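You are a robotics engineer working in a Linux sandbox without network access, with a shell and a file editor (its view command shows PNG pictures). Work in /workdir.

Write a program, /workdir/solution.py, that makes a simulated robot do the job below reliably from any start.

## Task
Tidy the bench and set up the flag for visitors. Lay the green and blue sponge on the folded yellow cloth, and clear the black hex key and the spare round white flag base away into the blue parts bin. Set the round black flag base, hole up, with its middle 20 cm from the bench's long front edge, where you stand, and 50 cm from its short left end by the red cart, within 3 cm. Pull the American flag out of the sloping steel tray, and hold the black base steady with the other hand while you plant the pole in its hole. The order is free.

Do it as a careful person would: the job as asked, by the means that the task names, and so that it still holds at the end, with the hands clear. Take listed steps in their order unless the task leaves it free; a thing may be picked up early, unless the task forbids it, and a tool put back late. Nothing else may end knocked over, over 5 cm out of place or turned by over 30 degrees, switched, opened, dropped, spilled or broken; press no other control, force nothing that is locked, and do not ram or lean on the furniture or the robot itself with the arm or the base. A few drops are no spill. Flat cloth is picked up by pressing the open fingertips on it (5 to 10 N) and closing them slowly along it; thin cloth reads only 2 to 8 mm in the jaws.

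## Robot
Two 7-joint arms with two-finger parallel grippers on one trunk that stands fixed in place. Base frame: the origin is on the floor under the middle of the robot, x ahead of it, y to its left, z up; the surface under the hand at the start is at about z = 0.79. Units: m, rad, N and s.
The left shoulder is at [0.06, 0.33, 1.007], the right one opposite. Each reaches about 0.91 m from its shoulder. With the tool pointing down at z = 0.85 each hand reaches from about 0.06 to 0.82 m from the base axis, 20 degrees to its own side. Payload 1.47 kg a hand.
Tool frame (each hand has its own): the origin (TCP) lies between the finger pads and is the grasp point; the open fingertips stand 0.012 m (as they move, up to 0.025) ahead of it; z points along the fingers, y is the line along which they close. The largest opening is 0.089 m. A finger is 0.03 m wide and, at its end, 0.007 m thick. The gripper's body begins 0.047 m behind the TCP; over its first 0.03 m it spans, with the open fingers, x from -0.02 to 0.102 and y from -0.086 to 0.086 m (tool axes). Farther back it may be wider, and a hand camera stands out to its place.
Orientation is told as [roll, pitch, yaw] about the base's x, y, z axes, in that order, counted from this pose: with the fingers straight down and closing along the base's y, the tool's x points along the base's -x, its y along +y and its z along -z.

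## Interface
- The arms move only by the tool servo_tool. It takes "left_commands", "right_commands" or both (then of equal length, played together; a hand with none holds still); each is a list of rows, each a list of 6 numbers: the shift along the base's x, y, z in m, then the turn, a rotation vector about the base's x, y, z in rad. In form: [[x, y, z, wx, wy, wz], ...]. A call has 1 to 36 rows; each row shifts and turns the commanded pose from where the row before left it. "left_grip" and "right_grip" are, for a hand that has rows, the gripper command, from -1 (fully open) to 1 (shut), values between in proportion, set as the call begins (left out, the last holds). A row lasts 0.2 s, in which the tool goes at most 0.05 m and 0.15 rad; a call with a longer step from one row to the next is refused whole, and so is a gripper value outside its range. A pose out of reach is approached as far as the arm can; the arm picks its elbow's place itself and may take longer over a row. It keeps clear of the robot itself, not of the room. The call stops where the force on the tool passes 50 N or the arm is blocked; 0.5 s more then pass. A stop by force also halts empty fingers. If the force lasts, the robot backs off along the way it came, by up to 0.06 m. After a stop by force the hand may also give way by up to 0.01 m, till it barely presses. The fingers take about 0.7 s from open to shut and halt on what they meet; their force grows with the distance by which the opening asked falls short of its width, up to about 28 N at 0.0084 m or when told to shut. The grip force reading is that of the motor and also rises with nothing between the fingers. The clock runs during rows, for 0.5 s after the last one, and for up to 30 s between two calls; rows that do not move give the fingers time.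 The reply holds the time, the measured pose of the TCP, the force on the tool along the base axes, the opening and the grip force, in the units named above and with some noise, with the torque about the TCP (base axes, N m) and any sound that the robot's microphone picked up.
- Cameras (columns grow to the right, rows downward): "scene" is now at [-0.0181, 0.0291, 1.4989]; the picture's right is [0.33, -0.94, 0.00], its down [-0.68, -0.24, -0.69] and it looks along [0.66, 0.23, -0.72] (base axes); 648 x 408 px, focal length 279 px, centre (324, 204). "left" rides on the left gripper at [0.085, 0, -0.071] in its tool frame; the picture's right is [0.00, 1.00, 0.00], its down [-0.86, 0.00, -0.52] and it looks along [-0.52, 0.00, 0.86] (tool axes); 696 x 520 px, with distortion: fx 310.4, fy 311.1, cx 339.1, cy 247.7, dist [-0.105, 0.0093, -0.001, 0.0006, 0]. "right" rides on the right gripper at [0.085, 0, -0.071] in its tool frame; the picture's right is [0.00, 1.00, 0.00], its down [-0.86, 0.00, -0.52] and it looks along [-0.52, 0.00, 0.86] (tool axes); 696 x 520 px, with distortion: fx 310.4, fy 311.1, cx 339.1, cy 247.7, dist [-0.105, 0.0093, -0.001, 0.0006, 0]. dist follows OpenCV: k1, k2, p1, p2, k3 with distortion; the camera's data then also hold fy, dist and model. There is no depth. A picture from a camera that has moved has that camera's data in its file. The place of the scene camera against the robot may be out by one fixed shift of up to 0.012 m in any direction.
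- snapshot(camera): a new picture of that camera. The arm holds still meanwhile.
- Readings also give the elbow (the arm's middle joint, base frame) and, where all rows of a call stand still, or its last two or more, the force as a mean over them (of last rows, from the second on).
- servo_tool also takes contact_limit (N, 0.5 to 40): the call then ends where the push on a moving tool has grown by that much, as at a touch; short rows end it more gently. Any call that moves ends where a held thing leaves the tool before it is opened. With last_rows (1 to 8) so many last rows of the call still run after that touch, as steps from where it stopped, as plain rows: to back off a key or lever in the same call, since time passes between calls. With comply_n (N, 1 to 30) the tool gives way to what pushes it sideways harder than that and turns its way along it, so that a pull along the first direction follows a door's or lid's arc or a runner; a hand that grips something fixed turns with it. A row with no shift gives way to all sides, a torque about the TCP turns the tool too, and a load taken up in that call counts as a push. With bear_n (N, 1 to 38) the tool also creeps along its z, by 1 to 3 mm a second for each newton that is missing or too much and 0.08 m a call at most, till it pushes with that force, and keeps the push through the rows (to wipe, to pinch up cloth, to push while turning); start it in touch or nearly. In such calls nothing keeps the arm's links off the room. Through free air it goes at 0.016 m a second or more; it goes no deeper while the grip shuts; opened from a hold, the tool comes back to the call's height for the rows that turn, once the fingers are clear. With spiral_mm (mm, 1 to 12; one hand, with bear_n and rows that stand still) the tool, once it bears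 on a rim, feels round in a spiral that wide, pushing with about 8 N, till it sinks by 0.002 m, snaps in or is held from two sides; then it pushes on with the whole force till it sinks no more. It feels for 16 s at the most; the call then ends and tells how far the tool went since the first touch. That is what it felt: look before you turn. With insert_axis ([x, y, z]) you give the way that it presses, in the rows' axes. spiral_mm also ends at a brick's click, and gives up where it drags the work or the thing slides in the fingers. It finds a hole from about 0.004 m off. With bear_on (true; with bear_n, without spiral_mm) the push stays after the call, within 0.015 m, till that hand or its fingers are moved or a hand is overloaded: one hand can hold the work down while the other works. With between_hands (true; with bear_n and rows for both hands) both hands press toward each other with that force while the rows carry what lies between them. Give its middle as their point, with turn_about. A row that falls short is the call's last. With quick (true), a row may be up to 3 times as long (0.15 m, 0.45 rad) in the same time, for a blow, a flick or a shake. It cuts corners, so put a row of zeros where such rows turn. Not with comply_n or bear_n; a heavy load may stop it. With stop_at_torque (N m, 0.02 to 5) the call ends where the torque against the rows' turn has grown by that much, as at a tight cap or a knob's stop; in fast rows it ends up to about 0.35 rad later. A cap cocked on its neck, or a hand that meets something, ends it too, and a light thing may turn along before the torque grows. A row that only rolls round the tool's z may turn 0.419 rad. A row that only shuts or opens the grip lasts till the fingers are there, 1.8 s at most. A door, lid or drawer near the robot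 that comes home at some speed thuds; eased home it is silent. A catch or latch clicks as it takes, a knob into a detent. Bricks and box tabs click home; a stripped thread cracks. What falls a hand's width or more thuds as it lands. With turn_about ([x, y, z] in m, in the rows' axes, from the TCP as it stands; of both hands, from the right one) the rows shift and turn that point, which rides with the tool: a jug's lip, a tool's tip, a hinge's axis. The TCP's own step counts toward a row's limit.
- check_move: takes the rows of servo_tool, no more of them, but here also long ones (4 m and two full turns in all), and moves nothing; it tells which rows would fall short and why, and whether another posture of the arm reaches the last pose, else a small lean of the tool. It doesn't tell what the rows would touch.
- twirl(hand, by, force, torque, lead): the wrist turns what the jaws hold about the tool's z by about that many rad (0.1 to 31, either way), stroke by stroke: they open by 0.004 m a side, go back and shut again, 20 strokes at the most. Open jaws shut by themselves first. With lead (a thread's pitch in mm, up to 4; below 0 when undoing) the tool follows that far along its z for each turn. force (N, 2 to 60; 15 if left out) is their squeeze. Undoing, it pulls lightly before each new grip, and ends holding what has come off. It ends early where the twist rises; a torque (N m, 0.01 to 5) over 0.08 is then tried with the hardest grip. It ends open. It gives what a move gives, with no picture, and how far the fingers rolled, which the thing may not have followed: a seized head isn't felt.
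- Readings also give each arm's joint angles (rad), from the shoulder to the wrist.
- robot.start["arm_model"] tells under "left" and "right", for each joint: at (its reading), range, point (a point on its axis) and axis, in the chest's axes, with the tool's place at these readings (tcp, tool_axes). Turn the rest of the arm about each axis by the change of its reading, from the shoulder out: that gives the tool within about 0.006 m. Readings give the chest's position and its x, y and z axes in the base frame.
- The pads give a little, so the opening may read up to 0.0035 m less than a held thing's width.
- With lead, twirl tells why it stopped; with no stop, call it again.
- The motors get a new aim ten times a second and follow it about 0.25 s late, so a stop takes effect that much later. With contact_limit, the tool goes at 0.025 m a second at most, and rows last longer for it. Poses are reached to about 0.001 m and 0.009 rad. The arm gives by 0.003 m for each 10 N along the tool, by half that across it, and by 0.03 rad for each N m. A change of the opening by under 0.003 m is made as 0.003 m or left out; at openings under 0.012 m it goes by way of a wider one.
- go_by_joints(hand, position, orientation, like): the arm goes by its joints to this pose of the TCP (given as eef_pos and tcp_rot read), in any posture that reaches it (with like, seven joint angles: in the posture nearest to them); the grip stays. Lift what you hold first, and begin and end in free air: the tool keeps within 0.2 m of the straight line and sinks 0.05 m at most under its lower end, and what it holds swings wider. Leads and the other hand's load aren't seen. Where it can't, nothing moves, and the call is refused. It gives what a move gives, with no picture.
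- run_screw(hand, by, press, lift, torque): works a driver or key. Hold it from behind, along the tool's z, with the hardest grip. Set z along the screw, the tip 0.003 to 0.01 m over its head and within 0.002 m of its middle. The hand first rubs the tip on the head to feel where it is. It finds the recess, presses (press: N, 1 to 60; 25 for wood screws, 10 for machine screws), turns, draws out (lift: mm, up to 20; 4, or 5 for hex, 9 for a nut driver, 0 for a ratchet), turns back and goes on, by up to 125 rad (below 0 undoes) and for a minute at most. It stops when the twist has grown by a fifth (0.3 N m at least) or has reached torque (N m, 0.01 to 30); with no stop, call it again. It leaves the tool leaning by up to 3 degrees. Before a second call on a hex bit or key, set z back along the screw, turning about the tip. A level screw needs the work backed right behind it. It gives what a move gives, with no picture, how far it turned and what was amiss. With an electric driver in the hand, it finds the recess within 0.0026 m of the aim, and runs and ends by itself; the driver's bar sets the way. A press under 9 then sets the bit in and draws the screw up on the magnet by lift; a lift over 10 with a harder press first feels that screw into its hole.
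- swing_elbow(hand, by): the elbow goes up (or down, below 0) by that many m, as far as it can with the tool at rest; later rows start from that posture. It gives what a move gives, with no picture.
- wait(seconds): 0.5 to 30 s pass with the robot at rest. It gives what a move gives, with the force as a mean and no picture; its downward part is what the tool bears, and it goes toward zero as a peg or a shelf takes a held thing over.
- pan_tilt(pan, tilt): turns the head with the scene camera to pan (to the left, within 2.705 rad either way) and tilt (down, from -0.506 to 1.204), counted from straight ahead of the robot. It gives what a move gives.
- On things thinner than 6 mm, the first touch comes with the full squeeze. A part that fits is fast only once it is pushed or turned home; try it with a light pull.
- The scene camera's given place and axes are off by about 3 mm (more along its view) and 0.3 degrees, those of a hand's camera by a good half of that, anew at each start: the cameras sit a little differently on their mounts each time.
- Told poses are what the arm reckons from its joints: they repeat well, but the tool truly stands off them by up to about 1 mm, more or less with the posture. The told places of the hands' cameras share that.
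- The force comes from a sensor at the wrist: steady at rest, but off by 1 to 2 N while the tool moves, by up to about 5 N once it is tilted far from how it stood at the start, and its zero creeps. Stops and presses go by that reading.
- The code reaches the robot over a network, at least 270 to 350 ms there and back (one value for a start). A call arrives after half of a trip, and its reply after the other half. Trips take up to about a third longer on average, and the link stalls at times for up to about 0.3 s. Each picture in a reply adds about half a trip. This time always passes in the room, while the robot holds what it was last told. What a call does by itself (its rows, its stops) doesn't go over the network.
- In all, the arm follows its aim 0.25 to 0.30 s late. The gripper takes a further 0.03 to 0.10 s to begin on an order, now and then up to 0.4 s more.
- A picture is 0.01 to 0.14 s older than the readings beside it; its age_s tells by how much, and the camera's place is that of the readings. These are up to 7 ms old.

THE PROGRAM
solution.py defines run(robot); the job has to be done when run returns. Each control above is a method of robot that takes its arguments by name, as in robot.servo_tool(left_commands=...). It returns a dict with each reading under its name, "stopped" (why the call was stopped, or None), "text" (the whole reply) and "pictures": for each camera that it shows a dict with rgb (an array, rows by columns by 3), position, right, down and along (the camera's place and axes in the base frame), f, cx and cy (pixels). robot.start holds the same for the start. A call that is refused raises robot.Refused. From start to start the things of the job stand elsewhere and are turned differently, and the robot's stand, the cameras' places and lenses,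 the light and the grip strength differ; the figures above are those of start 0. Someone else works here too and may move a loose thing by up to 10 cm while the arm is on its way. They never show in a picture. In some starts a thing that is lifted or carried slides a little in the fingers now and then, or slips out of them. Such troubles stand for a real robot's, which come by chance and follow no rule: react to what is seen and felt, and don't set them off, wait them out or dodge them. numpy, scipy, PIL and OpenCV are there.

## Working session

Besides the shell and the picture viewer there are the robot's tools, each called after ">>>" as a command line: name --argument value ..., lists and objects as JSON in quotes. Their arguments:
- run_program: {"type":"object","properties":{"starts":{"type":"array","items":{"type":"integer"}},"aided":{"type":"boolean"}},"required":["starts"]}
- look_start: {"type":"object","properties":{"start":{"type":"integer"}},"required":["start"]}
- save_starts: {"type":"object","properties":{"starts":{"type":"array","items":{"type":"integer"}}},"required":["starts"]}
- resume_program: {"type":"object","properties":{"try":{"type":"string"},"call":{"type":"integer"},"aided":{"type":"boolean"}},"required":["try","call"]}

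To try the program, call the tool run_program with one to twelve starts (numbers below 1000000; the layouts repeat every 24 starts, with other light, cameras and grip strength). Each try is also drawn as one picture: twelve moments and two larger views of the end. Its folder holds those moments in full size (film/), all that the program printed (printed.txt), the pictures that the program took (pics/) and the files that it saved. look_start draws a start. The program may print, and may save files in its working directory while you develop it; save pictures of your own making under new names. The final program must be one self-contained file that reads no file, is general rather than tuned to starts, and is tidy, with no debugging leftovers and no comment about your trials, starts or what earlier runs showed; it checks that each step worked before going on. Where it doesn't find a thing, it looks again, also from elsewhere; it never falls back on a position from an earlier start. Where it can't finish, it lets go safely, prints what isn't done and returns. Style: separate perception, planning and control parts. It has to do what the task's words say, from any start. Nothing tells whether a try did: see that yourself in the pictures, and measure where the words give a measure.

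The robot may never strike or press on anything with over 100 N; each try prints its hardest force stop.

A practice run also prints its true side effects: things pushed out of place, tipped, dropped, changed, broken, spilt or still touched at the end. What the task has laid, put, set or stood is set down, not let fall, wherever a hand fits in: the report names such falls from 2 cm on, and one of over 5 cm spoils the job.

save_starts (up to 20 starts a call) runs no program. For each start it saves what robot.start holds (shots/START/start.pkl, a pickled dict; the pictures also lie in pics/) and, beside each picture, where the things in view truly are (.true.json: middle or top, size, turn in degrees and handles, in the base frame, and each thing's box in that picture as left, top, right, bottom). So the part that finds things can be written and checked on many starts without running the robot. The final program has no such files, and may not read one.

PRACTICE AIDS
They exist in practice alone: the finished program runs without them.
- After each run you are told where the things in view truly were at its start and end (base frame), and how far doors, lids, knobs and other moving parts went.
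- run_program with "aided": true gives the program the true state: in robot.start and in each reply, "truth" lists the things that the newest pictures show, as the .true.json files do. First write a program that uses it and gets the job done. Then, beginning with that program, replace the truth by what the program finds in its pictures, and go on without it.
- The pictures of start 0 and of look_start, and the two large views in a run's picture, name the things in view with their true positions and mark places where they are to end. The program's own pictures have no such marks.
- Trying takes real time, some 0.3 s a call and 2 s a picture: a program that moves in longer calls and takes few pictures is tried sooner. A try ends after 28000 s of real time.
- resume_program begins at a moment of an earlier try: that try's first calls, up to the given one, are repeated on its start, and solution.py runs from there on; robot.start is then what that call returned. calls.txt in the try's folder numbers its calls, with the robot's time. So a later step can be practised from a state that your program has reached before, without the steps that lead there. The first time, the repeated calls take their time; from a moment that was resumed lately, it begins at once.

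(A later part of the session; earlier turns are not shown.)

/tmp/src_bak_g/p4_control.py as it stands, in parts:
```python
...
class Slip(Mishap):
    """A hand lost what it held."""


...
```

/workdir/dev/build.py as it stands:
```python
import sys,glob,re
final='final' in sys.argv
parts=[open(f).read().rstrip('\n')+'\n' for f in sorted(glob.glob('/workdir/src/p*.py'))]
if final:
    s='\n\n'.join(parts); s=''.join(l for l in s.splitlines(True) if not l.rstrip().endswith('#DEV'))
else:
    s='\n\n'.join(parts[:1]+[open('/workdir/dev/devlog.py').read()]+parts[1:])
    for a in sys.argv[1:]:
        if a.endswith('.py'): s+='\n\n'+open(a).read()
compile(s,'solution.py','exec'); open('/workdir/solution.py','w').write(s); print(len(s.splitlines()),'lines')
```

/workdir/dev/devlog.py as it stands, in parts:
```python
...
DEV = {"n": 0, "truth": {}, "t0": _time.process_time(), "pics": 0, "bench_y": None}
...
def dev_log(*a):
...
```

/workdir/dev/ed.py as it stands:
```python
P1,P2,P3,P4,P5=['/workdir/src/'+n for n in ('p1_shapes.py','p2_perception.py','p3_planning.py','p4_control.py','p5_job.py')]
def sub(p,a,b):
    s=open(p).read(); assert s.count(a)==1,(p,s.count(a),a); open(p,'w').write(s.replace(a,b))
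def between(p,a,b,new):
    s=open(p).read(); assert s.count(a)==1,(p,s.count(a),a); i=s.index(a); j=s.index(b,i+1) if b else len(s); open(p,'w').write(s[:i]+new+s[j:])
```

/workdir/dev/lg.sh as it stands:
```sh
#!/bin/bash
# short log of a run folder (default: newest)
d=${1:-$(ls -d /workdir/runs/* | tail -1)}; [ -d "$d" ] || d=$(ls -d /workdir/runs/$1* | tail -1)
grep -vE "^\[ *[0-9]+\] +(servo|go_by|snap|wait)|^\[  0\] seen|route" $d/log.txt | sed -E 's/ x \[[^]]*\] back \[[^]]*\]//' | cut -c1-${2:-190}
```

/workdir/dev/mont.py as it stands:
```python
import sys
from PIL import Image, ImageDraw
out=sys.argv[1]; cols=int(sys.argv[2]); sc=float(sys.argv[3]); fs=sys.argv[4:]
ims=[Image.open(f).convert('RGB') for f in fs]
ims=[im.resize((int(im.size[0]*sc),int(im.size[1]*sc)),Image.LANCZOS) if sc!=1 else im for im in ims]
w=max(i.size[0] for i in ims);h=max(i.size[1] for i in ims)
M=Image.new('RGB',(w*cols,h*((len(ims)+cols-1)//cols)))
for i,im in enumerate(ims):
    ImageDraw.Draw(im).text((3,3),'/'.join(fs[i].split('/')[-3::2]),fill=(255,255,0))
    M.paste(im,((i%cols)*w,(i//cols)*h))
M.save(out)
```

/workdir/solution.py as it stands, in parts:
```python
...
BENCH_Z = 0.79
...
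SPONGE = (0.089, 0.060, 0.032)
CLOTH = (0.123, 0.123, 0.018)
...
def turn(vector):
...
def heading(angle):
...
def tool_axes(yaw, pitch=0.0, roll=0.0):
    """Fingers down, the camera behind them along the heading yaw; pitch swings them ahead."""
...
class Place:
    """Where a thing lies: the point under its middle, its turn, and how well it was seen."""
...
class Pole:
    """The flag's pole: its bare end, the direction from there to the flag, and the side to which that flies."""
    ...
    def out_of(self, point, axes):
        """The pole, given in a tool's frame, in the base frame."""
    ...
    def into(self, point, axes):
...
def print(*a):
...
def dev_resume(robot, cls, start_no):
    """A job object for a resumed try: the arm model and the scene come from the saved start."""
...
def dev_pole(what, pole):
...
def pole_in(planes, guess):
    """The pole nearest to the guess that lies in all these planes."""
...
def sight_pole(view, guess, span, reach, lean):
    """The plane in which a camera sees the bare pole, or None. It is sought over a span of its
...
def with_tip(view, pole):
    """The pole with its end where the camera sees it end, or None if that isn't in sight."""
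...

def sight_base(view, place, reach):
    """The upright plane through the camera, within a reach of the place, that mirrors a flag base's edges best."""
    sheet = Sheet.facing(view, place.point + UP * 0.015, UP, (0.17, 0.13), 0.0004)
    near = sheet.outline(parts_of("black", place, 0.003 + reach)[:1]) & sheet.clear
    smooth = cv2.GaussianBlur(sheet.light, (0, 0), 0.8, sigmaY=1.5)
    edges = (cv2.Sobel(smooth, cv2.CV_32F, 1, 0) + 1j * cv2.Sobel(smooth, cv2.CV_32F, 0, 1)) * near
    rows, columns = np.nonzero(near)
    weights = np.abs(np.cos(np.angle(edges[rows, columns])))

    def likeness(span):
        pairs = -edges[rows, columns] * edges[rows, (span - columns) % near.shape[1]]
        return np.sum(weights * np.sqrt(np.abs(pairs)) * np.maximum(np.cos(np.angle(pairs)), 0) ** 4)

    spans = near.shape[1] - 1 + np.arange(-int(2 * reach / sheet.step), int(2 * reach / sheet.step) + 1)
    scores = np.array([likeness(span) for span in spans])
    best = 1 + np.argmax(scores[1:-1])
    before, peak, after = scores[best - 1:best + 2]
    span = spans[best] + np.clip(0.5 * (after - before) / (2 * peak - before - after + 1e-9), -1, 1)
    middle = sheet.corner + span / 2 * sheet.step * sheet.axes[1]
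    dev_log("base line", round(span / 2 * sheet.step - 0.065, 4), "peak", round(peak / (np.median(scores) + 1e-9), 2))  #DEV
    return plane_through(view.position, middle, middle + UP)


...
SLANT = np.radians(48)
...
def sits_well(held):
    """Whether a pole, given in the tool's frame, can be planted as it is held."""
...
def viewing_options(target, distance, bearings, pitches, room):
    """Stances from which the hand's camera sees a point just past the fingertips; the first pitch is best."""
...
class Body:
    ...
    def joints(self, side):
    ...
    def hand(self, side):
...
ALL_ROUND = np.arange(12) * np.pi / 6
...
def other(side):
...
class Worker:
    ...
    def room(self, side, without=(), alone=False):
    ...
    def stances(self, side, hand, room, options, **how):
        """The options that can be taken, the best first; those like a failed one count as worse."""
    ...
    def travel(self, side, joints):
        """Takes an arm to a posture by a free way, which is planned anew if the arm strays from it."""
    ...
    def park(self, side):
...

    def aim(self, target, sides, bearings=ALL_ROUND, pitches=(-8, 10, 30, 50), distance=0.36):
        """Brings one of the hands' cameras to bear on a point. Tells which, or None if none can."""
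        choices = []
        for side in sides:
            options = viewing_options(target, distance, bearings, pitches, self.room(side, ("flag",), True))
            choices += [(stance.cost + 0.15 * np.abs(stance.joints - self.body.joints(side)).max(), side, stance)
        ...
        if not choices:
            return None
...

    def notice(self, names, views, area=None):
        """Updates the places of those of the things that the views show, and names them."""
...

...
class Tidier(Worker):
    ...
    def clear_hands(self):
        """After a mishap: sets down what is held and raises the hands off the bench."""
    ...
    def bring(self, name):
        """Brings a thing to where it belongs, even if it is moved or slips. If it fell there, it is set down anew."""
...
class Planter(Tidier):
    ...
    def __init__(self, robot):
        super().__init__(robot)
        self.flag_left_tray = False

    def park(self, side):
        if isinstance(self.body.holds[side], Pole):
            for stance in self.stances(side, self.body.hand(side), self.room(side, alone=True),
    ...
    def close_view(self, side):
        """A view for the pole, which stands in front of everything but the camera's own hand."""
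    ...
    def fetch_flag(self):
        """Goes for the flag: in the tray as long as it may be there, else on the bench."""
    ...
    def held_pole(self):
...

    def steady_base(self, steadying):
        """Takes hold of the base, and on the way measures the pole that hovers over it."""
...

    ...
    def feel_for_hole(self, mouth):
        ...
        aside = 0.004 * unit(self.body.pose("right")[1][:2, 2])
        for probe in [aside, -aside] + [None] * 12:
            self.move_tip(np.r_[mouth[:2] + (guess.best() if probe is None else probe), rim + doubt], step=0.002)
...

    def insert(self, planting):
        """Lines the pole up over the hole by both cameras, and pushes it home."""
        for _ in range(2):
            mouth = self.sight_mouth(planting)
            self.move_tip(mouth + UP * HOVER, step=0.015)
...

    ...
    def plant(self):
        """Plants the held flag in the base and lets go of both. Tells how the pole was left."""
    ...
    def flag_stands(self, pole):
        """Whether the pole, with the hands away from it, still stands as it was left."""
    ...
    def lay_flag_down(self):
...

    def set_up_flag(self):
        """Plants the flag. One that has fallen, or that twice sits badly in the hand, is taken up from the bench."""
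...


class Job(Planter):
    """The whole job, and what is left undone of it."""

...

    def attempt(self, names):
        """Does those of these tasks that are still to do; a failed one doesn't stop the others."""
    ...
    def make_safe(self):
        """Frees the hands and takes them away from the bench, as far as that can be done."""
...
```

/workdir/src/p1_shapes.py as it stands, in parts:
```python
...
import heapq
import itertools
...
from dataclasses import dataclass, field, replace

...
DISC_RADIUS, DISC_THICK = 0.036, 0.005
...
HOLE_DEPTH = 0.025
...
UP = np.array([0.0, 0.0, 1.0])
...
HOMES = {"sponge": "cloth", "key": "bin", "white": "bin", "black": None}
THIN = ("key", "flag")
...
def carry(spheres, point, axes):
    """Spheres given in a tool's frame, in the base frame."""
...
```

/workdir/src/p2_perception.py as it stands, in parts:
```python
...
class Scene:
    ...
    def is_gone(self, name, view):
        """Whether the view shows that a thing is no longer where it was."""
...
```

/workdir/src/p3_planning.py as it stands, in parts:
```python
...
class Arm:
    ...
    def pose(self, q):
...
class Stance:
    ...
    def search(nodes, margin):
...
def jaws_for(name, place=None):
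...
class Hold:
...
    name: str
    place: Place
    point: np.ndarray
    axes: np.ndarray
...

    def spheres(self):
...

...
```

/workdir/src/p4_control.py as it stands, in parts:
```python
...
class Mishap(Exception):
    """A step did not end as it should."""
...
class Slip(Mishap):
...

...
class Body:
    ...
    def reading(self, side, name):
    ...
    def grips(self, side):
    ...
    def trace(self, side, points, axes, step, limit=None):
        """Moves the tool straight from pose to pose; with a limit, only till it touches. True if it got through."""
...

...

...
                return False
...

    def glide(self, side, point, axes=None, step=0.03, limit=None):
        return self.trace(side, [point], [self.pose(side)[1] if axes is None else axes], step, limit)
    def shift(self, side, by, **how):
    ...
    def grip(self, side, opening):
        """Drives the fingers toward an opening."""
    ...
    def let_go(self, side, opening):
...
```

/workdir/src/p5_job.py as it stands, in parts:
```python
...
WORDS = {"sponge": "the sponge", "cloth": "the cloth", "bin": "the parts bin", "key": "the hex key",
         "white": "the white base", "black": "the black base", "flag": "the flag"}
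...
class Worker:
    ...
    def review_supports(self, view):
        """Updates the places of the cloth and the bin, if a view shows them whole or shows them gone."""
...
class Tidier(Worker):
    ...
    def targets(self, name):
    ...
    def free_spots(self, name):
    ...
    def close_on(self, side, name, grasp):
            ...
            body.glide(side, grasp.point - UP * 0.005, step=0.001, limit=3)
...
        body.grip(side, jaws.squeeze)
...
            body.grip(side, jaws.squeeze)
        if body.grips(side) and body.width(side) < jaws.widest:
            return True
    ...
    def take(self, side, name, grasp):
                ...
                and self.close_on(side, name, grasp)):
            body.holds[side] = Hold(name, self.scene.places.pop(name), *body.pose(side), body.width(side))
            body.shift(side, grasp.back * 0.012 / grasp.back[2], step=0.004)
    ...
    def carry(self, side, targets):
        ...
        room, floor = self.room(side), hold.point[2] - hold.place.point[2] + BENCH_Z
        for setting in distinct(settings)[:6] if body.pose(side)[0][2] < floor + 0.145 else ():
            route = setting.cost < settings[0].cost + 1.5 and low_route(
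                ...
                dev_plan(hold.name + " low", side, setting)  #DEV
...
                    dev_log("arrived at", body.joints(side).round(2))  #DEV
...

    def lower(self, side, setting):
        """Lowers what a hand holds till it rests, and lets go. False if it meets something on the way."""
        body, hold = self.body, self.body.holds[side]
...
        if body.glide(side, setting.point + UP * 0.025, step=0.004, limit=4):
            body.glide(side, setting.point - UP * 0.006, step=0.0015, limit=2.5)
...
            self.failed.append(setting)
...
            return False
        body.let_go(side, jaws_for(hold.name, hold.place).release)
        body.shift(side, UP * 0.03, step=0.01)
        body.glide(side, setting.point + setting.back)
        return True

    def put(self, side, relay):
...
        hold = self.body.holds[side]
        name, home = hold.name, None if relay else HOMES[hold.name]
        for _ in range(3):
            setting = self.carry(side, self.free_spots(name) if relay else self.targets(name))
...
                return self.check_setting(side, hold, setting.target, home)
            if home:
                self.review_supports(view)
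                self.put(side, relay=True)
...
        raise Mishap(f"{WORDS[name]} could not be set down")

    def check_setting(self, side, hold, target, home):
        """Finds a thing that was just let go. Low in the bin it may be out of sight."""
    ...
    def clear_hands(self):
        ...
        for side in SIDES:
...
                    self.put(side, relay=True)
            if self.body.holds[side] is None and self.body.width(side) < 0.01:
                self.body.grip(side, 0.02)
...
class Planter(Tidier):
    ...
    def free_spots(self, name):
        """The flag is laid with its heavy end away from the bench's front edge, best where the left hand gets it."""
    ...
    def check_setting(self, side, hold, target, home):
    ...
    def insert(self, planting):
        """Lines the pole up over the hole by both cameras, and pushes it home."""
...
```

```bash
cd /workdir; cat > /tmp/e1.py <<'E'
import sys; sys.path.insert(0,'/workdir/dev')
from ed import *
sub(P1,"BOSS_RADIUS, BOSS_HEIGHT = 0.009, 0.032","BOSS_RADIUS, BOSS_HEIGHT, BOSS_TAPER = 0.009, 0.032, 0.3")
sub(P1,"import itertools\nfrom dataclasses","import itertools\nfrom contextlib import suppress\nfrom dataclasses")
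sub(P3,'''    """A thing in a hand: where it lay, and the pose in which it was taken."""
    name: str
    place: Place
    point: np.ndarray
    axes: np.ndarray
''','''    """A thing in a hand: where it lay, and the pose and the opening with which it was taken."""
    name: str
    place: Place
    point: np.ndarray
    axes: np.ndarray
    width: float = 0.0
''')
sub(P4,'''    """A hand lost what it held."""''','''    """A hand lost what it held, or is about to."""''')
sub(P4,'''    def glide(self, side,''','''    def check_seat(self, side):
        """A base that slides down between the fingers reads narrower, by the taper of its boss."""
        hold, width = self.holds[side], self.width(side)
        lost = min(hold.width, 2 * BOSS_RADIUS) - width
        if lost > 0.002:
            self.holds[side] = replace(hold, point=hold.point + UP * lost / BOSS_TAPER, width=width)
            raise Slip(f"it slides out of the {side} hand")

    def carry_along(self, side, points, axes):
        """Takes a load through these poses, a short stretch at a time. True if it got to the last."""
        for i in range(0, len(points), 5):
            self.check_seat(side)
            if not self.trace(side, points[i:i + 5], axes[i:i + 5], 0.011):
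                return False
        return np.linalg.norm(self.pose(side)[0] - points[-1]) < 0.008

    def glide(self, side,''')
sub(P5,"self.scene.places.pop(name), *body.pose(side))","self.scene.places.pop(name), *body.pose(side), body.width(side))")
sub(P5,"if body.trace(side, *route, 0.011) and np.linalg.norm(body.pose(side)[0] - route[0][-1]) < 0.008:","if body.carry_along(side, *route):")
sub(P5,"< floor + 0.13 else","< floor + 0.145 else")
between(P5,"    def lower(self","    def check_setting",'''    def lower(self, side, setting):
        """Lowers what a hand holds till it rests, and lets go. False if it meets something on the way."""
        body, hold = self.body, self.body.holds[side]
        above = np.r_[setting.point[:2], body.pose(side)[0][2]]
        body.glide(side, above, setting.axes)
        if body.glide(side, setting.point + UP * 0.025, step=0.004, limit=4):
            body.glide(side, setting.point - UP * 0.006, step=0.0015, limit=2.5)
        dev_log("set down at", round(body.pose(side)[0][2] - setting.point[2], 4))  #DEV
        if body.pose(side)[0][2] > setting.point[2] + 0.021:
            self.failed.append(setting)
            body.glide(side, above, step=0.008)
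            return False
        body.let_go(side, jaws_for(hold.name, hold.place).release)
        body.shift(side, UP * 0.03, step=0.01)
        body.glide(side, setting.point + setting.back)
        return True

    def put(self, side, relay):
        """Sets down what a hand holds, and looks where it lies: where it belongs,
        or on a free spot if it is to go by way of one or if the cloth or the bin isn't as it was."""
        hold = self.body.holds[side]
        name, home = hold.name, None if relay else HOMES[hold.name]
        for _ in range(3):
            setting = self.carry(side, self.free_spots(name) if relay else self.targets(name))
            view = home and self.view(side)
            if not (home and self.scene.is_gone(home, view)) and self.lower(side, setting):
                return self.check_setting(side, hold, setting.target, home)
            if home:
                self.review_supports(view)
                self.put(side, relay=True)
                return self.search(home, setting.target.point)
        raise Mishap(f"{WORDS[name]} could not be set down")

''')
sub(P5,'''            if isinstance(self.body.holds[side], Hold):
                self.put(side, relay=True)
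''','''            while isinstance(self.body.holds[side], Hold):
                with suppress(Slip):
                    self.put(side, relay=True)
''')
sub(P5,'''            body.shift(side, -UP * 0.0012)
        body.grip(side, jaws.squeeze)
''','''            body.shift(side, -UP * 0.0007)
        body.grip(side, jaws.squeeze)
        if name in THIN and body.grips(side) and body.reading(side, "grip_force") < 12:
            body.grip(side, 0.013)
            body.shift(side, UP * 0.001)
            body.grip(side, jaws.squeeze)
''')
E
python3 /tmp/e1.py && python3 dev/build.py; grep -hE "_grip': 1.0" runs/03[128]_*/log.txt | awk '{for(i=1;i<=NF;i++) if($i=="w"){w=$(i+1)} else if($i=="gf"){g=$(i+1)}; if (w<0.009) printf "%s:%s ", w*1000, g}'
```

```text
2570 lines
6:27.2 4.8:26.7 6:26.1 4.8:25.1 6:26.9 4.8:25.7 5.9:25.4 4.9:24.1 6:23.1 4.8:21.8 6:26.8 4.8:26.5 6:27.2 4.8:26.2 6:27.0 4.8:26.2 6.3:19.0 4.8:18.2 6.5:26.9 4.8:25.9 6.1:27.2 4.7:26.0 4.7:26.7 6.5:26.8 4.7:26.1 6.5:24.9 5.9:25.0 4.9:23.9 4.9:23.8 4.9:23.9 4.9:24.0 6:27.2 4.8:26.0 6.5:27.3 4.8:25.8 6.1:7.5 4.7:26.2 6.5:27.5 4.9:26.3 6.5:23.5 4.9:21.7 5.9:27.0 4.9:25.9 6:27.0 4.8:26.2 5.9:26.9 5.9:27.0 5.9:27.4 4.8:26.1 6.1:27.4 4.9:26.0 6.4:26.9 4.8:26.0 5.9:27.5 4.8:25.4 6.1:27.6 4.8:26.0 6.4:27.0 4.8:25.9 6:25.1 6.4:26.0 4.8:23.3 4.8:2.8 6.1:26.9 4.8:26.1 4.8:26.1 4.8:26.3 4.8:25.8 6.1:26.8 4.7:25.7 5.9:27.0 4.9:25.6 6.1:26.9 4.7:26.2 6.1:26.6 4.9:25.7 4.8:26.2 5.9:26.7 4.9:26.0 6.4:26.7 4.8:26.2 5.9:27.1 5.9:27.2 4.8:25.8 4.8:26.4 
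```

```bash
cd /workdir; awk '/^\[103\] PLAN/{f=1} /^\[134\]/{f=0} f' runs/038_start74/log.txt | cut -c1-260; cat dev/show.py
```

```text
[103] PLAN pole left  cost 0.68 [0.6693 0.475  1.0515] z [ 0.72 -0.35 -0.6 ] x [-0.64 -0.02 -0.77] back [-0.059   0.0288  0.0244] q [-0.46 -0.02 -0.05  2.02  1.08  0.84  1.83]
[104]    servo l {'left_grip': 0.24} p [0.5377 0.4971 1.1282] w 0.0345 gf 0.1 F [ 0.3  0.3 -0.2] t 272.4 cpu 40  
[105]    go_by l  p [0.6107 0.5035 1.0763] w 0.0345 gf 0.0 F [-0.2  0.8 -0.5] t 273.9 cpu 40  
[106]    snap left
[106] pole line rival 0.0 0.0671 0.67 seen 0.1 off -0.0002 slope 0.001
[107]    servo l {'contact_limit': 3} p [0.6701 0.4749 1.0509] w 0.0345 gf 0.0 F [ 0.1  0.8 -0.4] t 278.9 cpu 41  
[108]    servo l {'left_grip': 1.0} p [0.6698 0.4752 1.051 ] w 0.0048 gf 23.3 F [ 0.   1.2 -0.3] t 280.9 cpu 41  
[109]    servo l {'contact_limit': 12} p [0.6694 0.4901 1.1096] w 0.0048 gf 24.2 F [-0.4  0.5 -0.2] t 284.8 cpu 41  
[110]    servo l  p [0.54   0.4907 1.1092] w 0.0048 gf 24.4 F [ 0.2  0.6 -0.5] t 287.5 cpu 41  
[110] PLAN steady right  cost 0.33 [0.4121 0.2297 0.837 ] z [ 0.25  0.69 -0.68] x [-0.23 -0.64 -0.73] back [-0.0188 -0.0517  0.08  ] q [ 0.12  0.4   0.96  2.27  0.5  -0.19  2.3 ]
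[110] PLAN plant left  cost 1.72 [0.4097 0.2396 0.904 ] z [ 0.37 -0.64 -0.67] x [-0.33  0.58 -0.74] back [-0.0425  0.0736  0.085 ] q [-0.32 -0.73 -0.15  2.78  0.82  1.16  1.28]
[111]    go_by l  p [0.3673 0.3136 0.9889] w 0.0048 gf 24.1 F [ 0.5  0.5 -0.4] t 292.4 cpu 44  
[112]    servo r {'right_grip': -0.03} p [ 0.3295 -0.5698  1.1567] w 0.0455 gf 0.1 F [-0.1  0.1  0.2] t 294.5 cpu 44  
[113]    go_by r  p [ 0.4237 -0.4107  1.2335] w 0.0455 gf 0.0 F [-0.1 -0.4  0.6] t 297.3 cpu 44  
[114]    go_by r  p [ 0.5818 -0.0915  1.0447] w 0.0455 gf 0.1 F [ 0.3 -0.4  0.2] t 299.4 cpu 44  
[115]    go_by r  p [0.3924 0.1771 0.9169] w 0.0455 gf 0.1 F [1.2 0.  0.1] t 301.8 cpu 44  
[116]    snap right
[116] seen black None
[116] rate black 0.493430495262146
[117]    servo l  p [0.4102 0.2394 0.9889] w 0.0039 gf 23.2 F [-0.2  0.4 -0.2] t 304.5 cpu 44  
[118]    snap left
[119]    snap right
[119] pole line rival 0.0212 0.0338 0.51 seen 0.066 off -0.0051 slope 0.052
[119] pole line rival 0.0 0.002 0.03 seen 0.065 off -0.0268 slope 0.002
[119] pole held [0.4136 0.2323 0.8819] [-0.0003  0.0001  1.    ] centre [0.4136 0.2323 1.0209] truth ([0.409, 0.241, 0.995], 52) [0.411, 0.231, 0.797]
[120]    servo l  p [0.4103 0.2396 0.9893] w 0.0039 gf 23.6 F [ 0.   0.3 -0.5] t 306.7 cpu 44  
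[120] PRINT With the flag: the pole does not sit in the hand as it should.
[120] PLAN steady right  cost 0.33 [0.4121 0.2297 0.837 ] z [ 0.25  0.69 -0.68] x [-0.23 -0.64 -0.73] back [-0.0188 -0.0517  0.08  ] q [ 0.12  0.4   0.96  2.27  0.5  -0.19  2.3 ]
[120] PLAN plant left  cost 1.44 [0.4097 0.2396 0.904 ] z [ 0.37 -0.64 -0.67] x [-0.33  0.58 -0.74] back [-0.0425  0.0736  0.085 ] q [-0.38 -0.73 -0.1   2.77  0.84  1.19  1.25]
[121]    go_by r  p [ 0.5452 -0.1244  1.0537] w 0.0455 gf 0.1 F [ 0.2 -0.2  0.3] t 313.2 cpu 48  
[122]    go_by r  p [ 0.3061 -0.386   1.2335] w 0.0455 gf 0.1 F [-0.3 -0.5  0.3] t 315.3 cpu 48  
[123]    go_by r  p [ 0.3295 -0.5694  1.1567] w 0.0455 gf 0.0 F [-0.4  0.   0.6] t 316.9 cpu 48  
[124]    go_by l  p [0.3672 0.3136 0.9895] w 0.0039 gf 23.5 F [ 0.3  0.  -0.2] t 318.4 cpu 48  
[125]    servo r {'right_grip': -0.03} p [ 0.3294 -0.569   1.1568] w 0.0455 gf 0.1 F [-0.2  0.1  0.5] t 320.0 cpu 48  
[126]    go_by r  p [ 0.423  -0.4105  1.234 ] w 0.0455 gf 0.0 F [-0.3 -0.1  0.6] t 322.8 cpu 48  
[127]    go_by r  p [ 0.5817 -0.0908  1.0441] w 0.0455 gf 0.1 F [ 0.5 -0.4  0.6] t 325.0 cpu 48  
[128]    go_by r  p [0.3932 0.1774 0.917 ] w 0.0455 gf 0.1 F [1.4 0.1 0.2] t 327.1 cpu 48  
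[129]    snap right
[129] seen black None
[129] rate black 0.4981340765953064
[130]    servo l  p [0.4103 0.2389 0.9894] w 0.0039 gf 23.5 F [-0.1  0.  -0.2] t 329.8 cpu 49  
[131]    snap left
[132]    snap right
[132] pole line rival 0.0181 0.0333 0.5 seen 0.066 off -0.0052 slope 0.051
[132] pole line rival 0.0 0.0025 0.04 seen 0.063 off -0.0268 slope 0.002
[132] pole held [0.4137 0.2318 0.8824] [-0.0003  0.0001  1.    ] centre [0.4136 0.2318 1.0214] truth ([0.409, 0.241, 0.995], 52) [0.411, 0.231, 0.797]
[133]    servo l  p [0.4101 0.2392 0.9892] w 0.0039 gf 23.5 F [-0.2  0.1 -0.2] t 332.0 cpu 49  
[133] PRINT With the flag: the pole does not sit in the hand as it should.
# montage of a run's pictures by call number: show.py RUN scale cols n1 n2 ...
import sys,glob,re,subprocess
run=glob.glob(f'/workdir/runs/{int(sys.argv[1]):03d}_*')
run=[r for r in run if len(run)==1 or r.endswith('start'+sys.argv[2])][0]; args=sys.argv[3:] if len(glob.glob(f'/workdir/runs/{int(sys.argv[1]):03d}_*'))>1 else sys.argv[2:]
states=sorted(glob.glob(f'{run}/state_*.pkl')); pics=[p for p in sorted(glob.glob(f'{run}/pics/*.png'),key=lambda p:int(p.split('/')[-1].split('_')[0])) if not p.split('/')[-1].startswith('000')]
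pics=pics[len(pics)-len(states):]; m={int(re.findall(r'(\d+)\.pkl',s)[0]):p for s,p in zip(states,pics)}
fs=[m[int(n)] for n in args[2:]]; print(fs)
subprocess.run(['python3','/workdir/dev/mont.py','/tmp/m.png',args[1],args[0]]+fs)
```

```bash
cd /workdir; python3 dev/show.py 38 74 0.8 3 106 116 118 119
```

```text
['/workdir/runs/038_start74/pics/135_left.png', '/workdir/runs/038_start74/pics/146_right.png', '/workdir/runs/038_start74/pics/148_left.png', '/workdir/runs/038_start74/pics/149_right.png']
```

View /tmp/m.png

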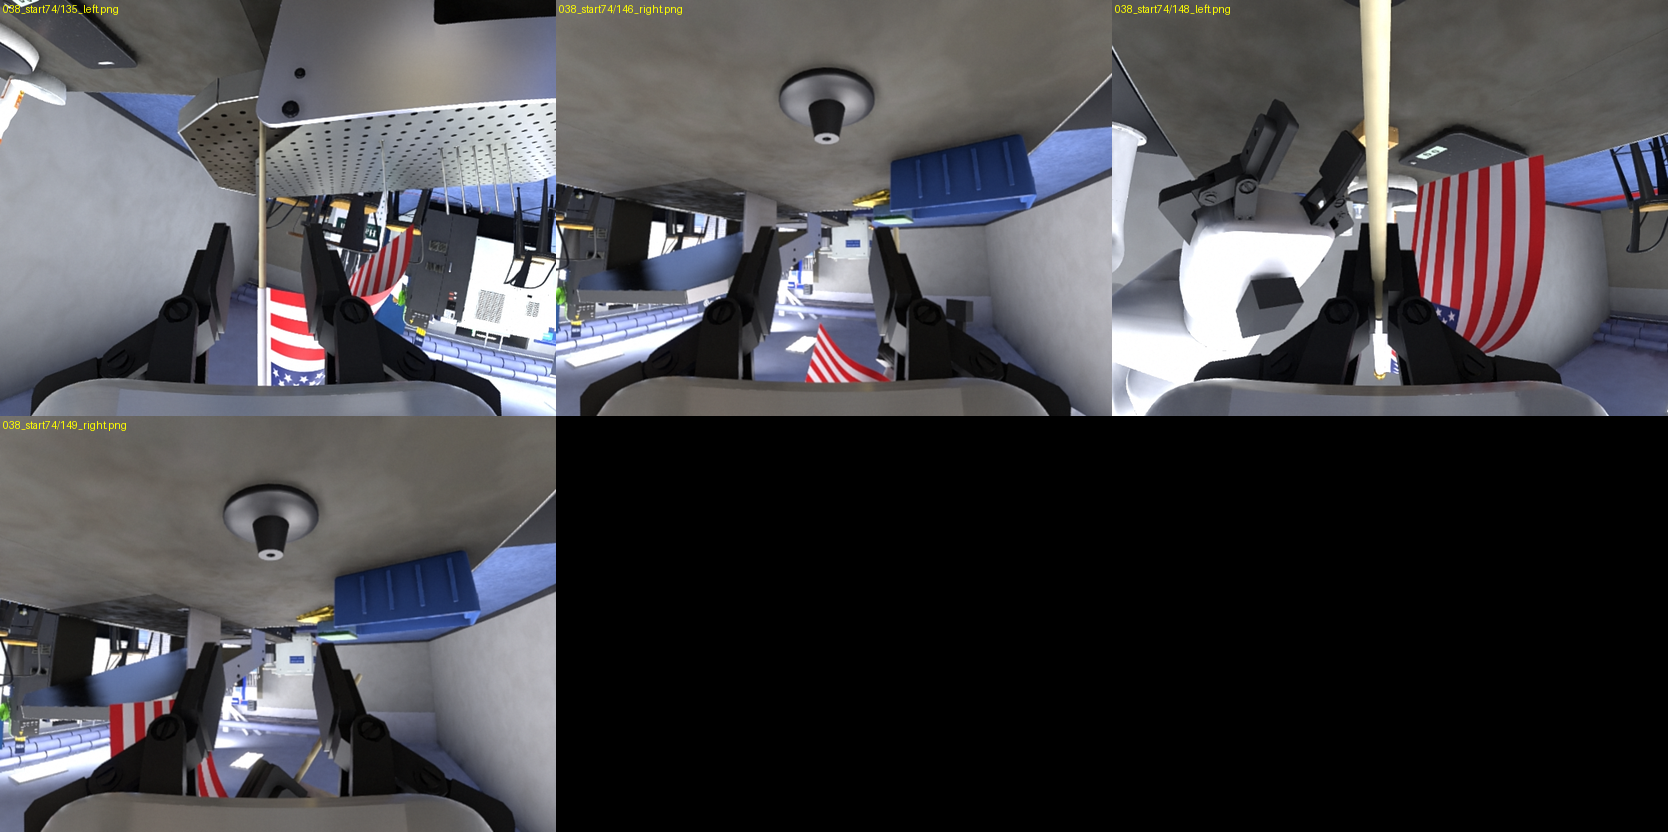

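```bash
cd /workdir; awk '/^\[ 93\] PLAN/{f=1} f' runs/038_start81/log.txt | grep -vE "servo|go_by|snap" | cut -c1-200 | head -60; grep -hoE "taps [0-9]+ depth [0-9]+" <(for r in 31 32 38; do python3 dev/sum.py $r; done) | sort | uniq -c
```

```text
[ 93] PLAN steady right  cost 0.36 [ 0.4688 -0.0277  0.837 ] z [-0.25  0.69 -0.68] x [ 0.23 -0.64 -0.73] back [ 0.0188 -0.0517  0.08  ] q [ 0.28  0.23 -0.08  2.04  0.9   1.21  0.94]
[ 93] PLAN plant left  cost 1.91 [ 0.4604 -0.0209  0.904 ] z [ 0.7  -0.25 -0.67] x [-0.63  0.22 -0.74] back [-0.0799  0.0291  0.085 ] q [ 0.53 -0.42  0.27  2.65 -1.06  0.27 -1.71]
[ 98] seen black [ 0.4675 -0.0249  0.79  ] yaw 0 q 0.85 None err [2.5 0.1] tyaw -60.0 tilt 0
[101] pole line rival 0.0003 0.0453 0.69 seen 0.066 off -0.0009 slope 0.008
[101] pole line rival 0.0 0.0408 0.62 seen 0.066 off -0.0024 slope -0.012
[101] tip 0.77 0.0 00000000000000000000000000000000000008887777777777777777777777777777777777
[101] pole held [ 0.4697 -0.0274  0.883 ] [0.0116 0.0043 0.9999] centre [ 0.4713 -0.0268  1.022 ] truth ([0.469, -0.025, 1.021], 1) [0.465, -0.025, 0.797]
[106] base in sight 0.7916666666666666
[106] base line -0.001 peak 3.07
[106] base line -0.0009 peak 3.62
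[106] base line 0.0001 peak 1.87
[106] base line 0.0001 peak 2.15
[106] seen black [ 0.4692 -0.0263  0.79  ] yaw 0 q 1.00 None err [ 2.2 -2.3] tyaw -62.0 tilt 0
[110] pole line rival 0.0 0.0444 0.67 seen 0.066 off 0.0009 slope -0.021
[110] pole line rival 0.0 0.0275 0.68 seen 0.04 off 0.0001 slope -0.004
[110] pole held [ 0.4682 -0.0243  0.8332] [ 0.0126 -0.0283  0.9995] centre [ 0.4699 -0.0283  0.9722] truth ([0.467, -0.025, 0.971], 0) [0.467, -0.024, 0.797]
[112] tap [-1.3599  3.6939  1.1267]
[115] tap [ 1.2401 -4.0061  1.1267]
[118] tap [0.7996 0.0125 1.0115]
[121] tap [-0.1607 -0.1723  0.9134]
[124] tap [-0.1599  0.0939  1.0267]
[127] tap [-0.4451  1.6108  0.9463]
[130] tap [-0.2599 -1.4061  1.1267]
[133] tap [0.0401 0.8939 0.9267]
[136] tap [-0.3409  0.0899  0.9144]
[139] tap [-0.1241  0.0732  1.1451]
[142] tap [ 0.4537 -1.1825  1.0267]
[145] tap [-0.7    -0.6304  1.0303]
[148] tap [-1.3     0.7696  1.1303]
[151] tap [1.3388 1.7514 1.0437]
[156] base in sight 0.7916666666666666
[156] base line -0.001 peak 3.19
[156] base line -0.0006 peak 3.58
[156] base line 0.0001 peak 1.92
[156] base line 0.0 peak 2.09
[156] seen black [ 0.4691 -0.026   0.79  ] yaw 0 q 1.00 None err [ 2.1 -2. ] tyaw -63.0 tilt 0
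[160] pole line rival 0.0 0.0442 0.67 seen 0.066 off -0.0006 slope 0.009
[160] pole line rival 0.0 0.0279 0.69 seen 0.04 off 0.0002 slope -0.002
[160] pole held [ 0.47   -0.0262  0.8337] [0.0016 0.0037 1.    ] centre [ 0.4702 -0.0257  0.9727] truth ([0.467, -0.023, 0.972], 1) [0.467, -0.024, 0.797]
[162] tap [-1.6866  3.56    0.95  ]
[165] tap [ 1.861  -4.0437  1.033 ]
[168] tap [-0.4624  0.5561 -5.7446]
[169] depth 0.023852314951473885 True
[179] pole line rival 0.002 0.0627 0.55 seen 0.115 off 0.0005 slope 0.04
[183] pole line rival 0.0052 0.0677 0.59 seen 0.115 off 0.0001 slope -0.01
[183] pole standing [ 0.467  -0.0284  0.7993] [0.0236 0.0338 0.9991] centre [ 0.4703 -0.0237  0.9382] truth ([0.47, -0.02, 0.937], 2) [0.467, -0.024, 0.797]
[186] rate sponge 0.9695591322603219
[189] rate bin 0.9468164794007491
[189] rate white 0.9351430535316467
[190] PRINT The bench is tidy and the flag stands.
      1 taps 1 depth 22
      3 taps 1 depth 23
      2 taps 1 depth 24
      2 taps 1 depth 25
      1 taps 1 depth 26
      1 taps 17 depth 24
      2 taps 2 depth 24
      1 taps 2 depth 25
     16 taps 3 depth 24
      1 taps 3 depth 30
      2 taps 3 depth 31
      1 taps 4 depth 23
      1 taps 4 depth 24
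      2 taps 5 depth 24
      1 taps 6 depth 24
      1 taps 9 depth 24
```

```bash
cd /workdir; cat > /tmp/e2.py <<'E'
import sys; sys.path.insert(0,'/workdir/dev')
from ed import *
sub(P5,"[aside, -aside] + [None] * 12","[aside, -aside] + [None] * 8")
sub(P5,'''        for _ in range(2):
            mouth = self.sight_mouth''','''        for _ in range(3):
            mouth = self.sight_mouth''')
sub(P2,'''def sight_base(view''','''def find_swung_pole(view, before, point, axes):
    """The pole in a hand at this pose, however it has swung and slid between the pads; None if it isn't seen."""
    pads, pinched = np.r_[axes[:, 1], -axes[:, 1] @ point], point + 0.011 * axes[:, 2]
    for angle in sorted(np.arange(-5, 8) * 0.3, key=abs):
        guess = replace(before, tip=before.tip - pinched).out_of(pinched, turn(-axes[:, 1] * angle))
        plane = sight_pole(view, guess, (0.0, 0.07), 0.025, 0.2)
        if plane is not None and abs(plane[:3] @ pinched + plane[3]) < 0.018:
            pole = with_tip(view, pole_in([pads, plane], guess))
            if pole:
                return pole
    return None


def sight_base(view''')
between(P5,"    def aim(self","    def notice(",'''    def aim(self, target, sides, bearings=ALL_ROUND, pitches=(-8, 10, 30, 50), distance=0.36, alone=True):
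        """Brings one of the hands' cameras to bear on a point, as a rule with the other arm out of the way.
        Tells which, or None if none can."""
        choices = []
        for side in sides:
            options = viewing_options(target, distance, bearings, pitches, self.room(side, ("flag",), True))
            choices += [(stance.cost + 0.15 * np.abs(stance.joints - self.body.joints(side)).max(), side, stance)
                        for stance in self.stances(side, self.body.hand(side), self.room(side, alone=alone), options)]
        if not choices:
            return None
        _, side, stance = min(choices, key=lambda choice: choice[0])
        if alone:
            self.park(other(side))
        self.travel(side, stance.joints)
        return side

''')
sub(P5,'''        self.flag_left_tray = False

''','''        self.flag_left_tray = False
        self.skews = 0

''')
sub(P5,'''    def steady_base(self''','''    def measure_swing(self):
        """Looks from the side for a pole that isn't in the left hand as it was taken."""
        point, axes = self.body.pose("left")
        across = np.arctan2(axes[1, 2], axes[0, 2]) + np.pi / 2
        for bearing in across + np.array([0.0, 0.4, -0.4, 0.8]):
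            if self.aim(point - UP * 0.04, ["right"], [bearing], (62, 54, 72), 0.28, alone=False):
                pole = find_swung_pole(self.close_view("right"), self.held_pole(), point, axes)
                if pole:
                    dev_pole("swung", pole)  #DEV
                    self.body.holds["left"] = pole.into(point, axes)
                    return

    def steady_base(self''')
between(P5,"    def set_up_flag(self","class Job",'''    def try_planting(self):
        """Plants the held flag, and tells whether it stands. One that sits badly in the hand is laid down instead."""
        try:
            return self.flag_stands(self.plant())
        except Skew as skew:
            print(f"With the flag: {skew}.")
            self.skews += 1
            self.measure_swing()
            if self.skews % 3 == 0 or not sits_well(self.body.holds["left"]):
                self.lay_flag_down()
            return False

    def set_up_flag(self):
        """Plants the flag. One that has fallen, or was laid down, is taken up from the bench."""
        self.bring("black")
        for _ in range(10):
            try:
                if self.body.holds["left"] is None:
                    self.fetch_flag()
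                if self.body.holds["left"]:
                    self.bring("black")
                    if self.try_planting():
                        return
            except Mishap as mishap:
                print(f"With the flag: {mishap}.")
                self.clear_hands()
        raise Mishap("too many tries failed")


''')
E
python3 /tmp/e2.py; cat > dev/exp13.py <<'E'
def run(robot):
    """Resume with the pole swung in the hand."""
    job = dev_resume(robot, Job, 2); sc, body = job.scene, job.body
    sc.places.pop("key", None); sc.places.pop("white", None)
    sc.places["sponge"] = Place(sc.places["cloth"].point + UP * CLOTH[2], 0.0, 1.0, SPONGE)
    sc.places["black"] = Place(np.array([0.412, 0.232, BENCH_Z]))
    job.undone = {"flag": "no"}; job.flag_left_tray = True; sc.flag_solids = []
    body.holds["left"] = Pole(np.array([0.4136,0.2323,0.8819]), UP, heading(0.5)).into(*body.pose("left"))
    job.attempt(("flag",))
    job.make_safe(); print(job.undone)
E
python3 dev/build.py dev/exp13.py; sed -n 115,125p runs/038_start74/calls.txt | cut -c1-150; python3 - <<'E'
import sys; sys.path.insert(0,'/workdir')
from solution import *
a=tool_axes(0,SLANT); print(a)
for ang in (0.3,-0.3): print(turn(-a[:,1]*ang)@UP)
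E
```

```text
2617 lines
115 301.8 s go_by_joints
116 302.1 s snapshot
117 304.5 s servo_tool
118 304.9 s snapshot
119 305.4 s snapshot
120 306.7 s servo_tool
121 313.2 s go_by_joints
122 315.3 s go_by_joints
123 316.9 s go_by_joints
124 318.4 s go_by_joints
125 320.0 s servo_tool
[[-0.6691  0.      0.7431]
 [ 0.      1.      0.    ]
 [-0.7431  0.     -0.6691]]
[-0.2955  0.      0.9553]
[0.2955 0.     0.9553]
```

```bash
cd /workdir; python3 - <<'E'
import sys; sys.path.insert(0,'/workdir/dev')
from ed import *
sub(P2,"np.arange(-5, 8) * 0.3","np.arange(-2, 9) * 0.3")
sub(P2,"turn(-axes[:, 1] * angle))","turn(axes[:, 1] * angle))")
E
python3 dev/build.py dev/exp13.py
```

```text
2617 lines
```

>>> resume_program --try "038_start74" --call 120 --aided true

```text
start 74: the program ran to its end; ended at 667 s after 180 calls; force stops 0; side effects: none; picture: runs/041_start74/film.png
truly, at the start (base frame, m): sponge middle [0.746, 0.301, 0.806]; folded cleaning cloth middle [0.396, 0.611, 0.8], turned -44.0 degrees; flag desk stand middle [0.514, 0.139, 0.806], turned 178.0 degrees; demo bench top [0.59, 0.04, 0.79], turned -90.0 degrees; small american flag middle [0.678, 0.482, 1.081], turned 124.0 degrees; black stand's hole top [0.514, 0.139, 0.797], turned 178.0 degrees; flag desk stand middle [0.542, 0.59, 0.806], turned 16.0 degrees; parts bin middle [0.298, 0.402, 0.822], turned 107.0 degrees; hex key middle [0.539, 0.44, 0.792], turned 49.0 degrees; locating pin middle [0.548, 0.018, 0.845], turned -90.0 degrees; locating pin middle [0.548, 0.0, 0.845], turned -90.0 degrees; locating pin middle [0.548, -0.018, 0.845], turned -90.0 degrees; locating pin middle [0.548, -0.036, 0.845], turned -90.0 degrees; flag cloth middle [0.697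, 0.541, 1.105], its own corners [[0.675, 0.489, 1.092], [0.707, 0.58, 1.024], [0.779, 0.546, 1.088], [0.676, 0.514, 1.189]], 35% lying open; bolt middle [0.302, 0.388, 0.803], turned -163.0 degrees; pin block middle [0.53, -0.009, 0.803], turned -90.0 degrees
truly, at the end (base frame, m): sponge middle [0.396, 0.614, 0.826]; folded cleaning cloth middle [0.396, 0.611, 0.8], turned -44.0 degrees; flag desk stand middle [0.414, 0.228, 0.806], turned -138.0 degrees; demo bench top [0.59, 0.04, 0.79], turned -90.0 degrees; small american flag middle [0.408, 0.229, 0.937], turned -152.0 degrees; black stand's hole top [0.414, 0.228, 0.797], turned -138.0 degrees; flag desk stand middle [0.313, 0.405, 0.823], turned -11.0 degrees; parts bin middle [0.298, 0.402, 0.822], turned 107.0 degrees; small checkered flag middle [0.534, -0.577, 0.937], turned 90.0 degrees; flag cloth middle [0.576, -0.558, 0.968], its own corners [[0.535, -0.573, 0.949], [0.61, -0.535, 0.889], [0.617, -0.623, 0.94], [0.538, -0.57, 1.05]], 37% lying open; flag cloth middle [0.376, 0.259, 0.97], its own corners [[0.403, 0.227, 0.949], [0.348, 0.288, 0.891], [0.395, 0.333, 0.963], [0.399, 0.228, 1.05]], 35% lying open; washer middle [0.268, 0.416, 0.795], turned -163.0 degrees; bolt middle [0.304, 0.382, 0.803], turned -172.0 degrees; flag desk stand middle [0.53, -0.58, 0.806], turned -90.0 degrees
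truly, parts that move: kitchen scale tare button slides from 0 (shut) to 2 (open) mm: -0 at the start, -0 to -0 on the way, -0 at the end; turntable plate turns from 0 (shut) to 360 (open) degrees: 0 at the start, 0 to 0 on the way, 0 at the end
With the flag: the pole does not sit in the hand as it should.
{}
```

```bash
cd /workdir; dev/lg.sh 041 200 | head -90
```

```text
[  1] PLAN steady right  cost 0.33 [0.411  0.2292 0.837 ] z [ 0.25  0.69 -0.68] q [ 0.11  0.39  0.97  2.27  0.49 -0.2   2.3 ]
[  1] PLAN plant left  cost 1.45 [0.4087 0.2391 0.9044] z [ 0.37 -0.64 -0.67] q [-0.38 -0.73 -0.1   2.78  0.84  1.19  1.26]
[ 10] seen black None
[ 10] rate black 0.6054708361625671
[ 13] pole line rival 0.0163 0.0333 0.51 seen 0.066 off -0.0053 slope 0.059
[ 13] pole line rival 0.0 0.0002 0.0 seen 0.06 off -0.0274 slope 0.055
[ 13] pole held [0.4124 0.2324 0.8818] [ 0. -0.  1.] centre [0.4124 0.2324 1.0208] truth ([0.408, 0.241, 0.995], 52) [0.411, 0.231, 0.797]
[ 14] PRINT With the flag: the pole does not sit in the hand as it should.
[ 18] pole line rival 0.0 -0.0024 -0.11 seen 0.022 off -0.0263 slope 0.084
[ 18] pole line rival 0.0 0.0 0.04 seen -0.0 off 0.032 slope 0.2
[ 18] pole line rival 0.0 0.0 0.03 seen -0.0 off -0.0324 slope -0.196
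[ 18] pole line rival 0.0 1e-04 0.2 seen -0.001 off 0.0261 slope 0.032
[ 18] pole line rival 0.0 -0.001 -0.05 seen 0.021 off -0.026 slope -0.054
[ 18] pole line rival 0.0 0.0412 0.59 seen 0.07 off 0.0193 slope -0.021
[ 18] pole line rival 0.0044 0.0411 0.59 seen 0.07 off 0.0 slope 0.286
[ 18] pole line rival 0.0002 0.0074 0.11 seen 0.07 off 0.001 slope -0.022
[ 18] pole line rival 0.0019 0.0036 0.05 seen 0.07 off -0.0098 slope 0.02
[ 18] pole line rival 0.0009 0.0036 0.08 seen 0.044 off -0.0234 slope -0.209
[ 18] pole line rival 0.0 0.0004 0.02 seen 0.024 off -0.0172 slope -0.066
[ 22] pole line rival 0.0 1e-04 0.18 seen -0.001 off 0.0268 slope -0.049
[ 22] pole line rival 0.0 -0.0005 -0.03 seen 0.015 off 0.0263 slope -0.079
[ 22] pole line rival 0.0 0.0 0.04 seen -0.0 off -0.0312 slope -0.164
[ 22] pole line rival 0.0 -0.0033 -0.08 seen 0.042 off 0.0244 slope 0.042
[ 22] pole line rival 0.0 0.0 0.04 seen -0.0 off -0.0332 slope -0.219
[ 22] pole line rival 0.0 0.0375 0.54 seen 0.07 off 0.0195 slope -0.018
[ 22] pole line rival 0.0028 0.0361 0.52 seen 0.07 off 0.0005 slope 0.288
[ 22] pole line rival 0.0 0.0026 0.04 seen 0.07 off 0.0074 slope -0.202
[ 22] pole line rival 0.0 0.0021 0.03 seen 0.07 off -0.0121 slope 0.047
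[ 22] pole line rival 0.0 -0.0024 -0.03 seen 0.07 off -0.0099 slope -0.128
[ 22] pole line rival 0.0 0.0065 0.2 seen 0.033 off 0.0248 slope -0.019
[ 24] pole line rival 0.0 -0.001 -0.03 seen 0.031 off 0.0257 slope 0.247
[ 24] pole line rival 0.0 0.0 0.05 seen -0.0 off 0.0308 slope 0.164
[ 24] pole line rival 0.0 -0.0006 -0.01 seen 0.07 off 0.0159 slope 0.122
[ 24] pole line rival 0.0 0.0 0.06 seen -0.0 off 0.0283 slope 0.094
[ 24] pole line rival 0.0 0.0041 0.18 seen 0.023 off -0.03 slope -0.393
[ 24] pole line rival 0.0 0.0235 0.34 seen 0.07 off 0.0156 slope -0.011
[ 24] tip 0.64 -0.0025 00000000000002233222222333333322223344443332223333334555556666666666777766
[ 24] pole swung [0.3681 0.3116 0.9364] [ 0.3903 -0.6914  0.608 ] centre [0.4224 0.2155 1.0209] truth ([0.408, 0.241, 0.995], 52) [0.411, 0.231, 0.797]
[ 27] PLAN flag HIGH left  cost 1.49 [0.316  0.0729 0.8168] z [ 0.16  0.09 -0.98] q [ 0.82 -0.35  0.06  2.5  -0.19  0.97 -1.63]
[ 31] set down at 0.0004
[ 36] stripes [0.] left [0.3186 0.1591 0.82  ]
[ 36] fallen fit 1 0.0 [20]
[ 38] stripes [-0.9] left [0.3092 0.168  0.82  ]
[ 38] fallen fit 2 2.25 [20, 5]
[ 38] pole fallen [0.204  0.0056 0.7848] [0.8662 0.4989 0.0292] centre [0.3244 0.0749 0.7889] truth ([0.322, 0.079, 0.793], 90) [0.411, 0.231, 0.797]
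[ 43] stripes [0.9] right [0.3066 0.1853 0.82  ]
[ 43] fallen fit 3 2.7 [20, 5, 20]
[ 43] pole fallen [0.1966 0.011  0.7953] [0.8758 0.4826 0.0053] centre [0.3184 0.078  0.796 ] truth ([0.322, 0.079, 0.793], 90) [0.411, 0.231, 0.797]
[ 43] PLAN pole left  cost 2.9 [0.2865 0.0605 0.82  ] z [-0.39 -0.22 -0.89] q [ 1.91 -0.62 -1.18  2.41 -0.12  1.12 -1.73]
[ 49] pole line rival 0.0 0.0542 0.47 seen 0.115 off -0.0042 slope 0.011
[ 56] PLAN steady right  cost 0.26 [0.4143 0.2301 0.837 ] z [-0.56  0.47 -0.68] q [0.3  0.93 0.66 1.14 0.31 1.3  1.36]
[ 56] PLAN plant left  cost 2.88 [0.3971 0.214  0.8999] z [ 0.57  0.68 -0.46] q [ 2.01 -0.22 -0.77  2.4  -0.98  1.73 -0.68]
[ 62] seen black None
[ 62] rate black 0.6775823831558228
[ 65] pole line rival 0.0034 0.0429 0.65 seen 0.066 off -0.0015 slope -0.011
[ 65] pole line rival 0.0 0.04 0.61 seen 0.066 off -0.0033 slope 0.002
[ 65] tip 0.77 0.0065 00000000000000000000000000000000000000000577777777777777777777777777777777
[ 65] pole held [0.4155 0.2341 0.8891] [ 0.0084 -0.015   0.9999] centre [0.4166 0.232  1.0281] truth ([0.414, 0.233, 1.025], 1) [0.411, 0.231, 0.797]
[ 70] base in sight 0.75
[ 70] base line 0.0011 peak 2.37
[ 70] base line -0.0057 peak 3.65
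[ 70] base line -0.0001 peak 1.44
[ 70] base line 0.0003 peak 2.76
[ 70] seen black [0.4155 0.2278 0.79  ] yaw 0 q 1.00 None err [ 2.5 -0.2] tyaw -139.0 tilt 1
[ 74] pole line rival 0.0 0.0314 0.48 seen 0.066 off -0.0004 slope -0.007
[ 74] pole line rival 0.0 0.0289 0.74 seen 0.039 off -0.0003 slope -0.002
[ 74] pole held [0.4163 0.2279 0.8326] [ 0.0083 -0.0033  1.    ] centre [0.4174 0.2274 0.9716] truth ([0.414, 0.229, 0.969], 0) [0.413, 0.228, 0.798]
[ 76] tap [-2.8168  1.7873  3.4474]
[ 79] tap [ 3.5189 -1.569   3.3369]
[ 82] tap [0.3388 0.1879 3.4969]
[ 85] tap [-0.3978 -1.1727  3.2969]
[ 88] tap [ 0.262  -0.0659  3.3669]
[ 91] tap [ 0.4022 -0.4727  3.4969]
[ 94] tap [-0.5215  0.4132  3.4703]
[ 97] tap [-1.91   -0.5528  3.2346]
[100] tap [-0.058  -1.6475  3.2703]
[103] tap [-0.258  -0.8475  3.3703]
[108] base in sight 0.75
[108] base line 0.0011 peak 2.42
[108] base line -0.0061 peak 3.67
[108] base line -0.0001 peak 1.47
[108] base line 0.0003 peak 2.88
[108] seen black [0.4158 0.2276 0.79  ] yaw 0 q 1.00 None err [ 1.8 -0.4] tyaw -138.0 tilt 0
[112] pole line rival 0.0 0.0305 0.46 seen 0.066 off -0.0001 slope 0.014
[112] pole line rival 0.0 0.0292 0.72 seen 0.041 off 0.0021 slope -0.002
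[112] pole held [0.4146 0.2258 0.8324] [-0.0069  0.0111  0.9999] centre [0.4137 0.2273 0.9714] truth ([0.413, 0.229, 0.969], 1) [0.414, 0.228, 0.798]
[114] tap [-1.8383  2.8606  3.1643]
[117] tap [ 2.6689 -2.3551  3.2756]
[120] tap [ 0.4588 -0.1181  3.2162]
[123] tap [-0.782   0.0008  2.9762]
```

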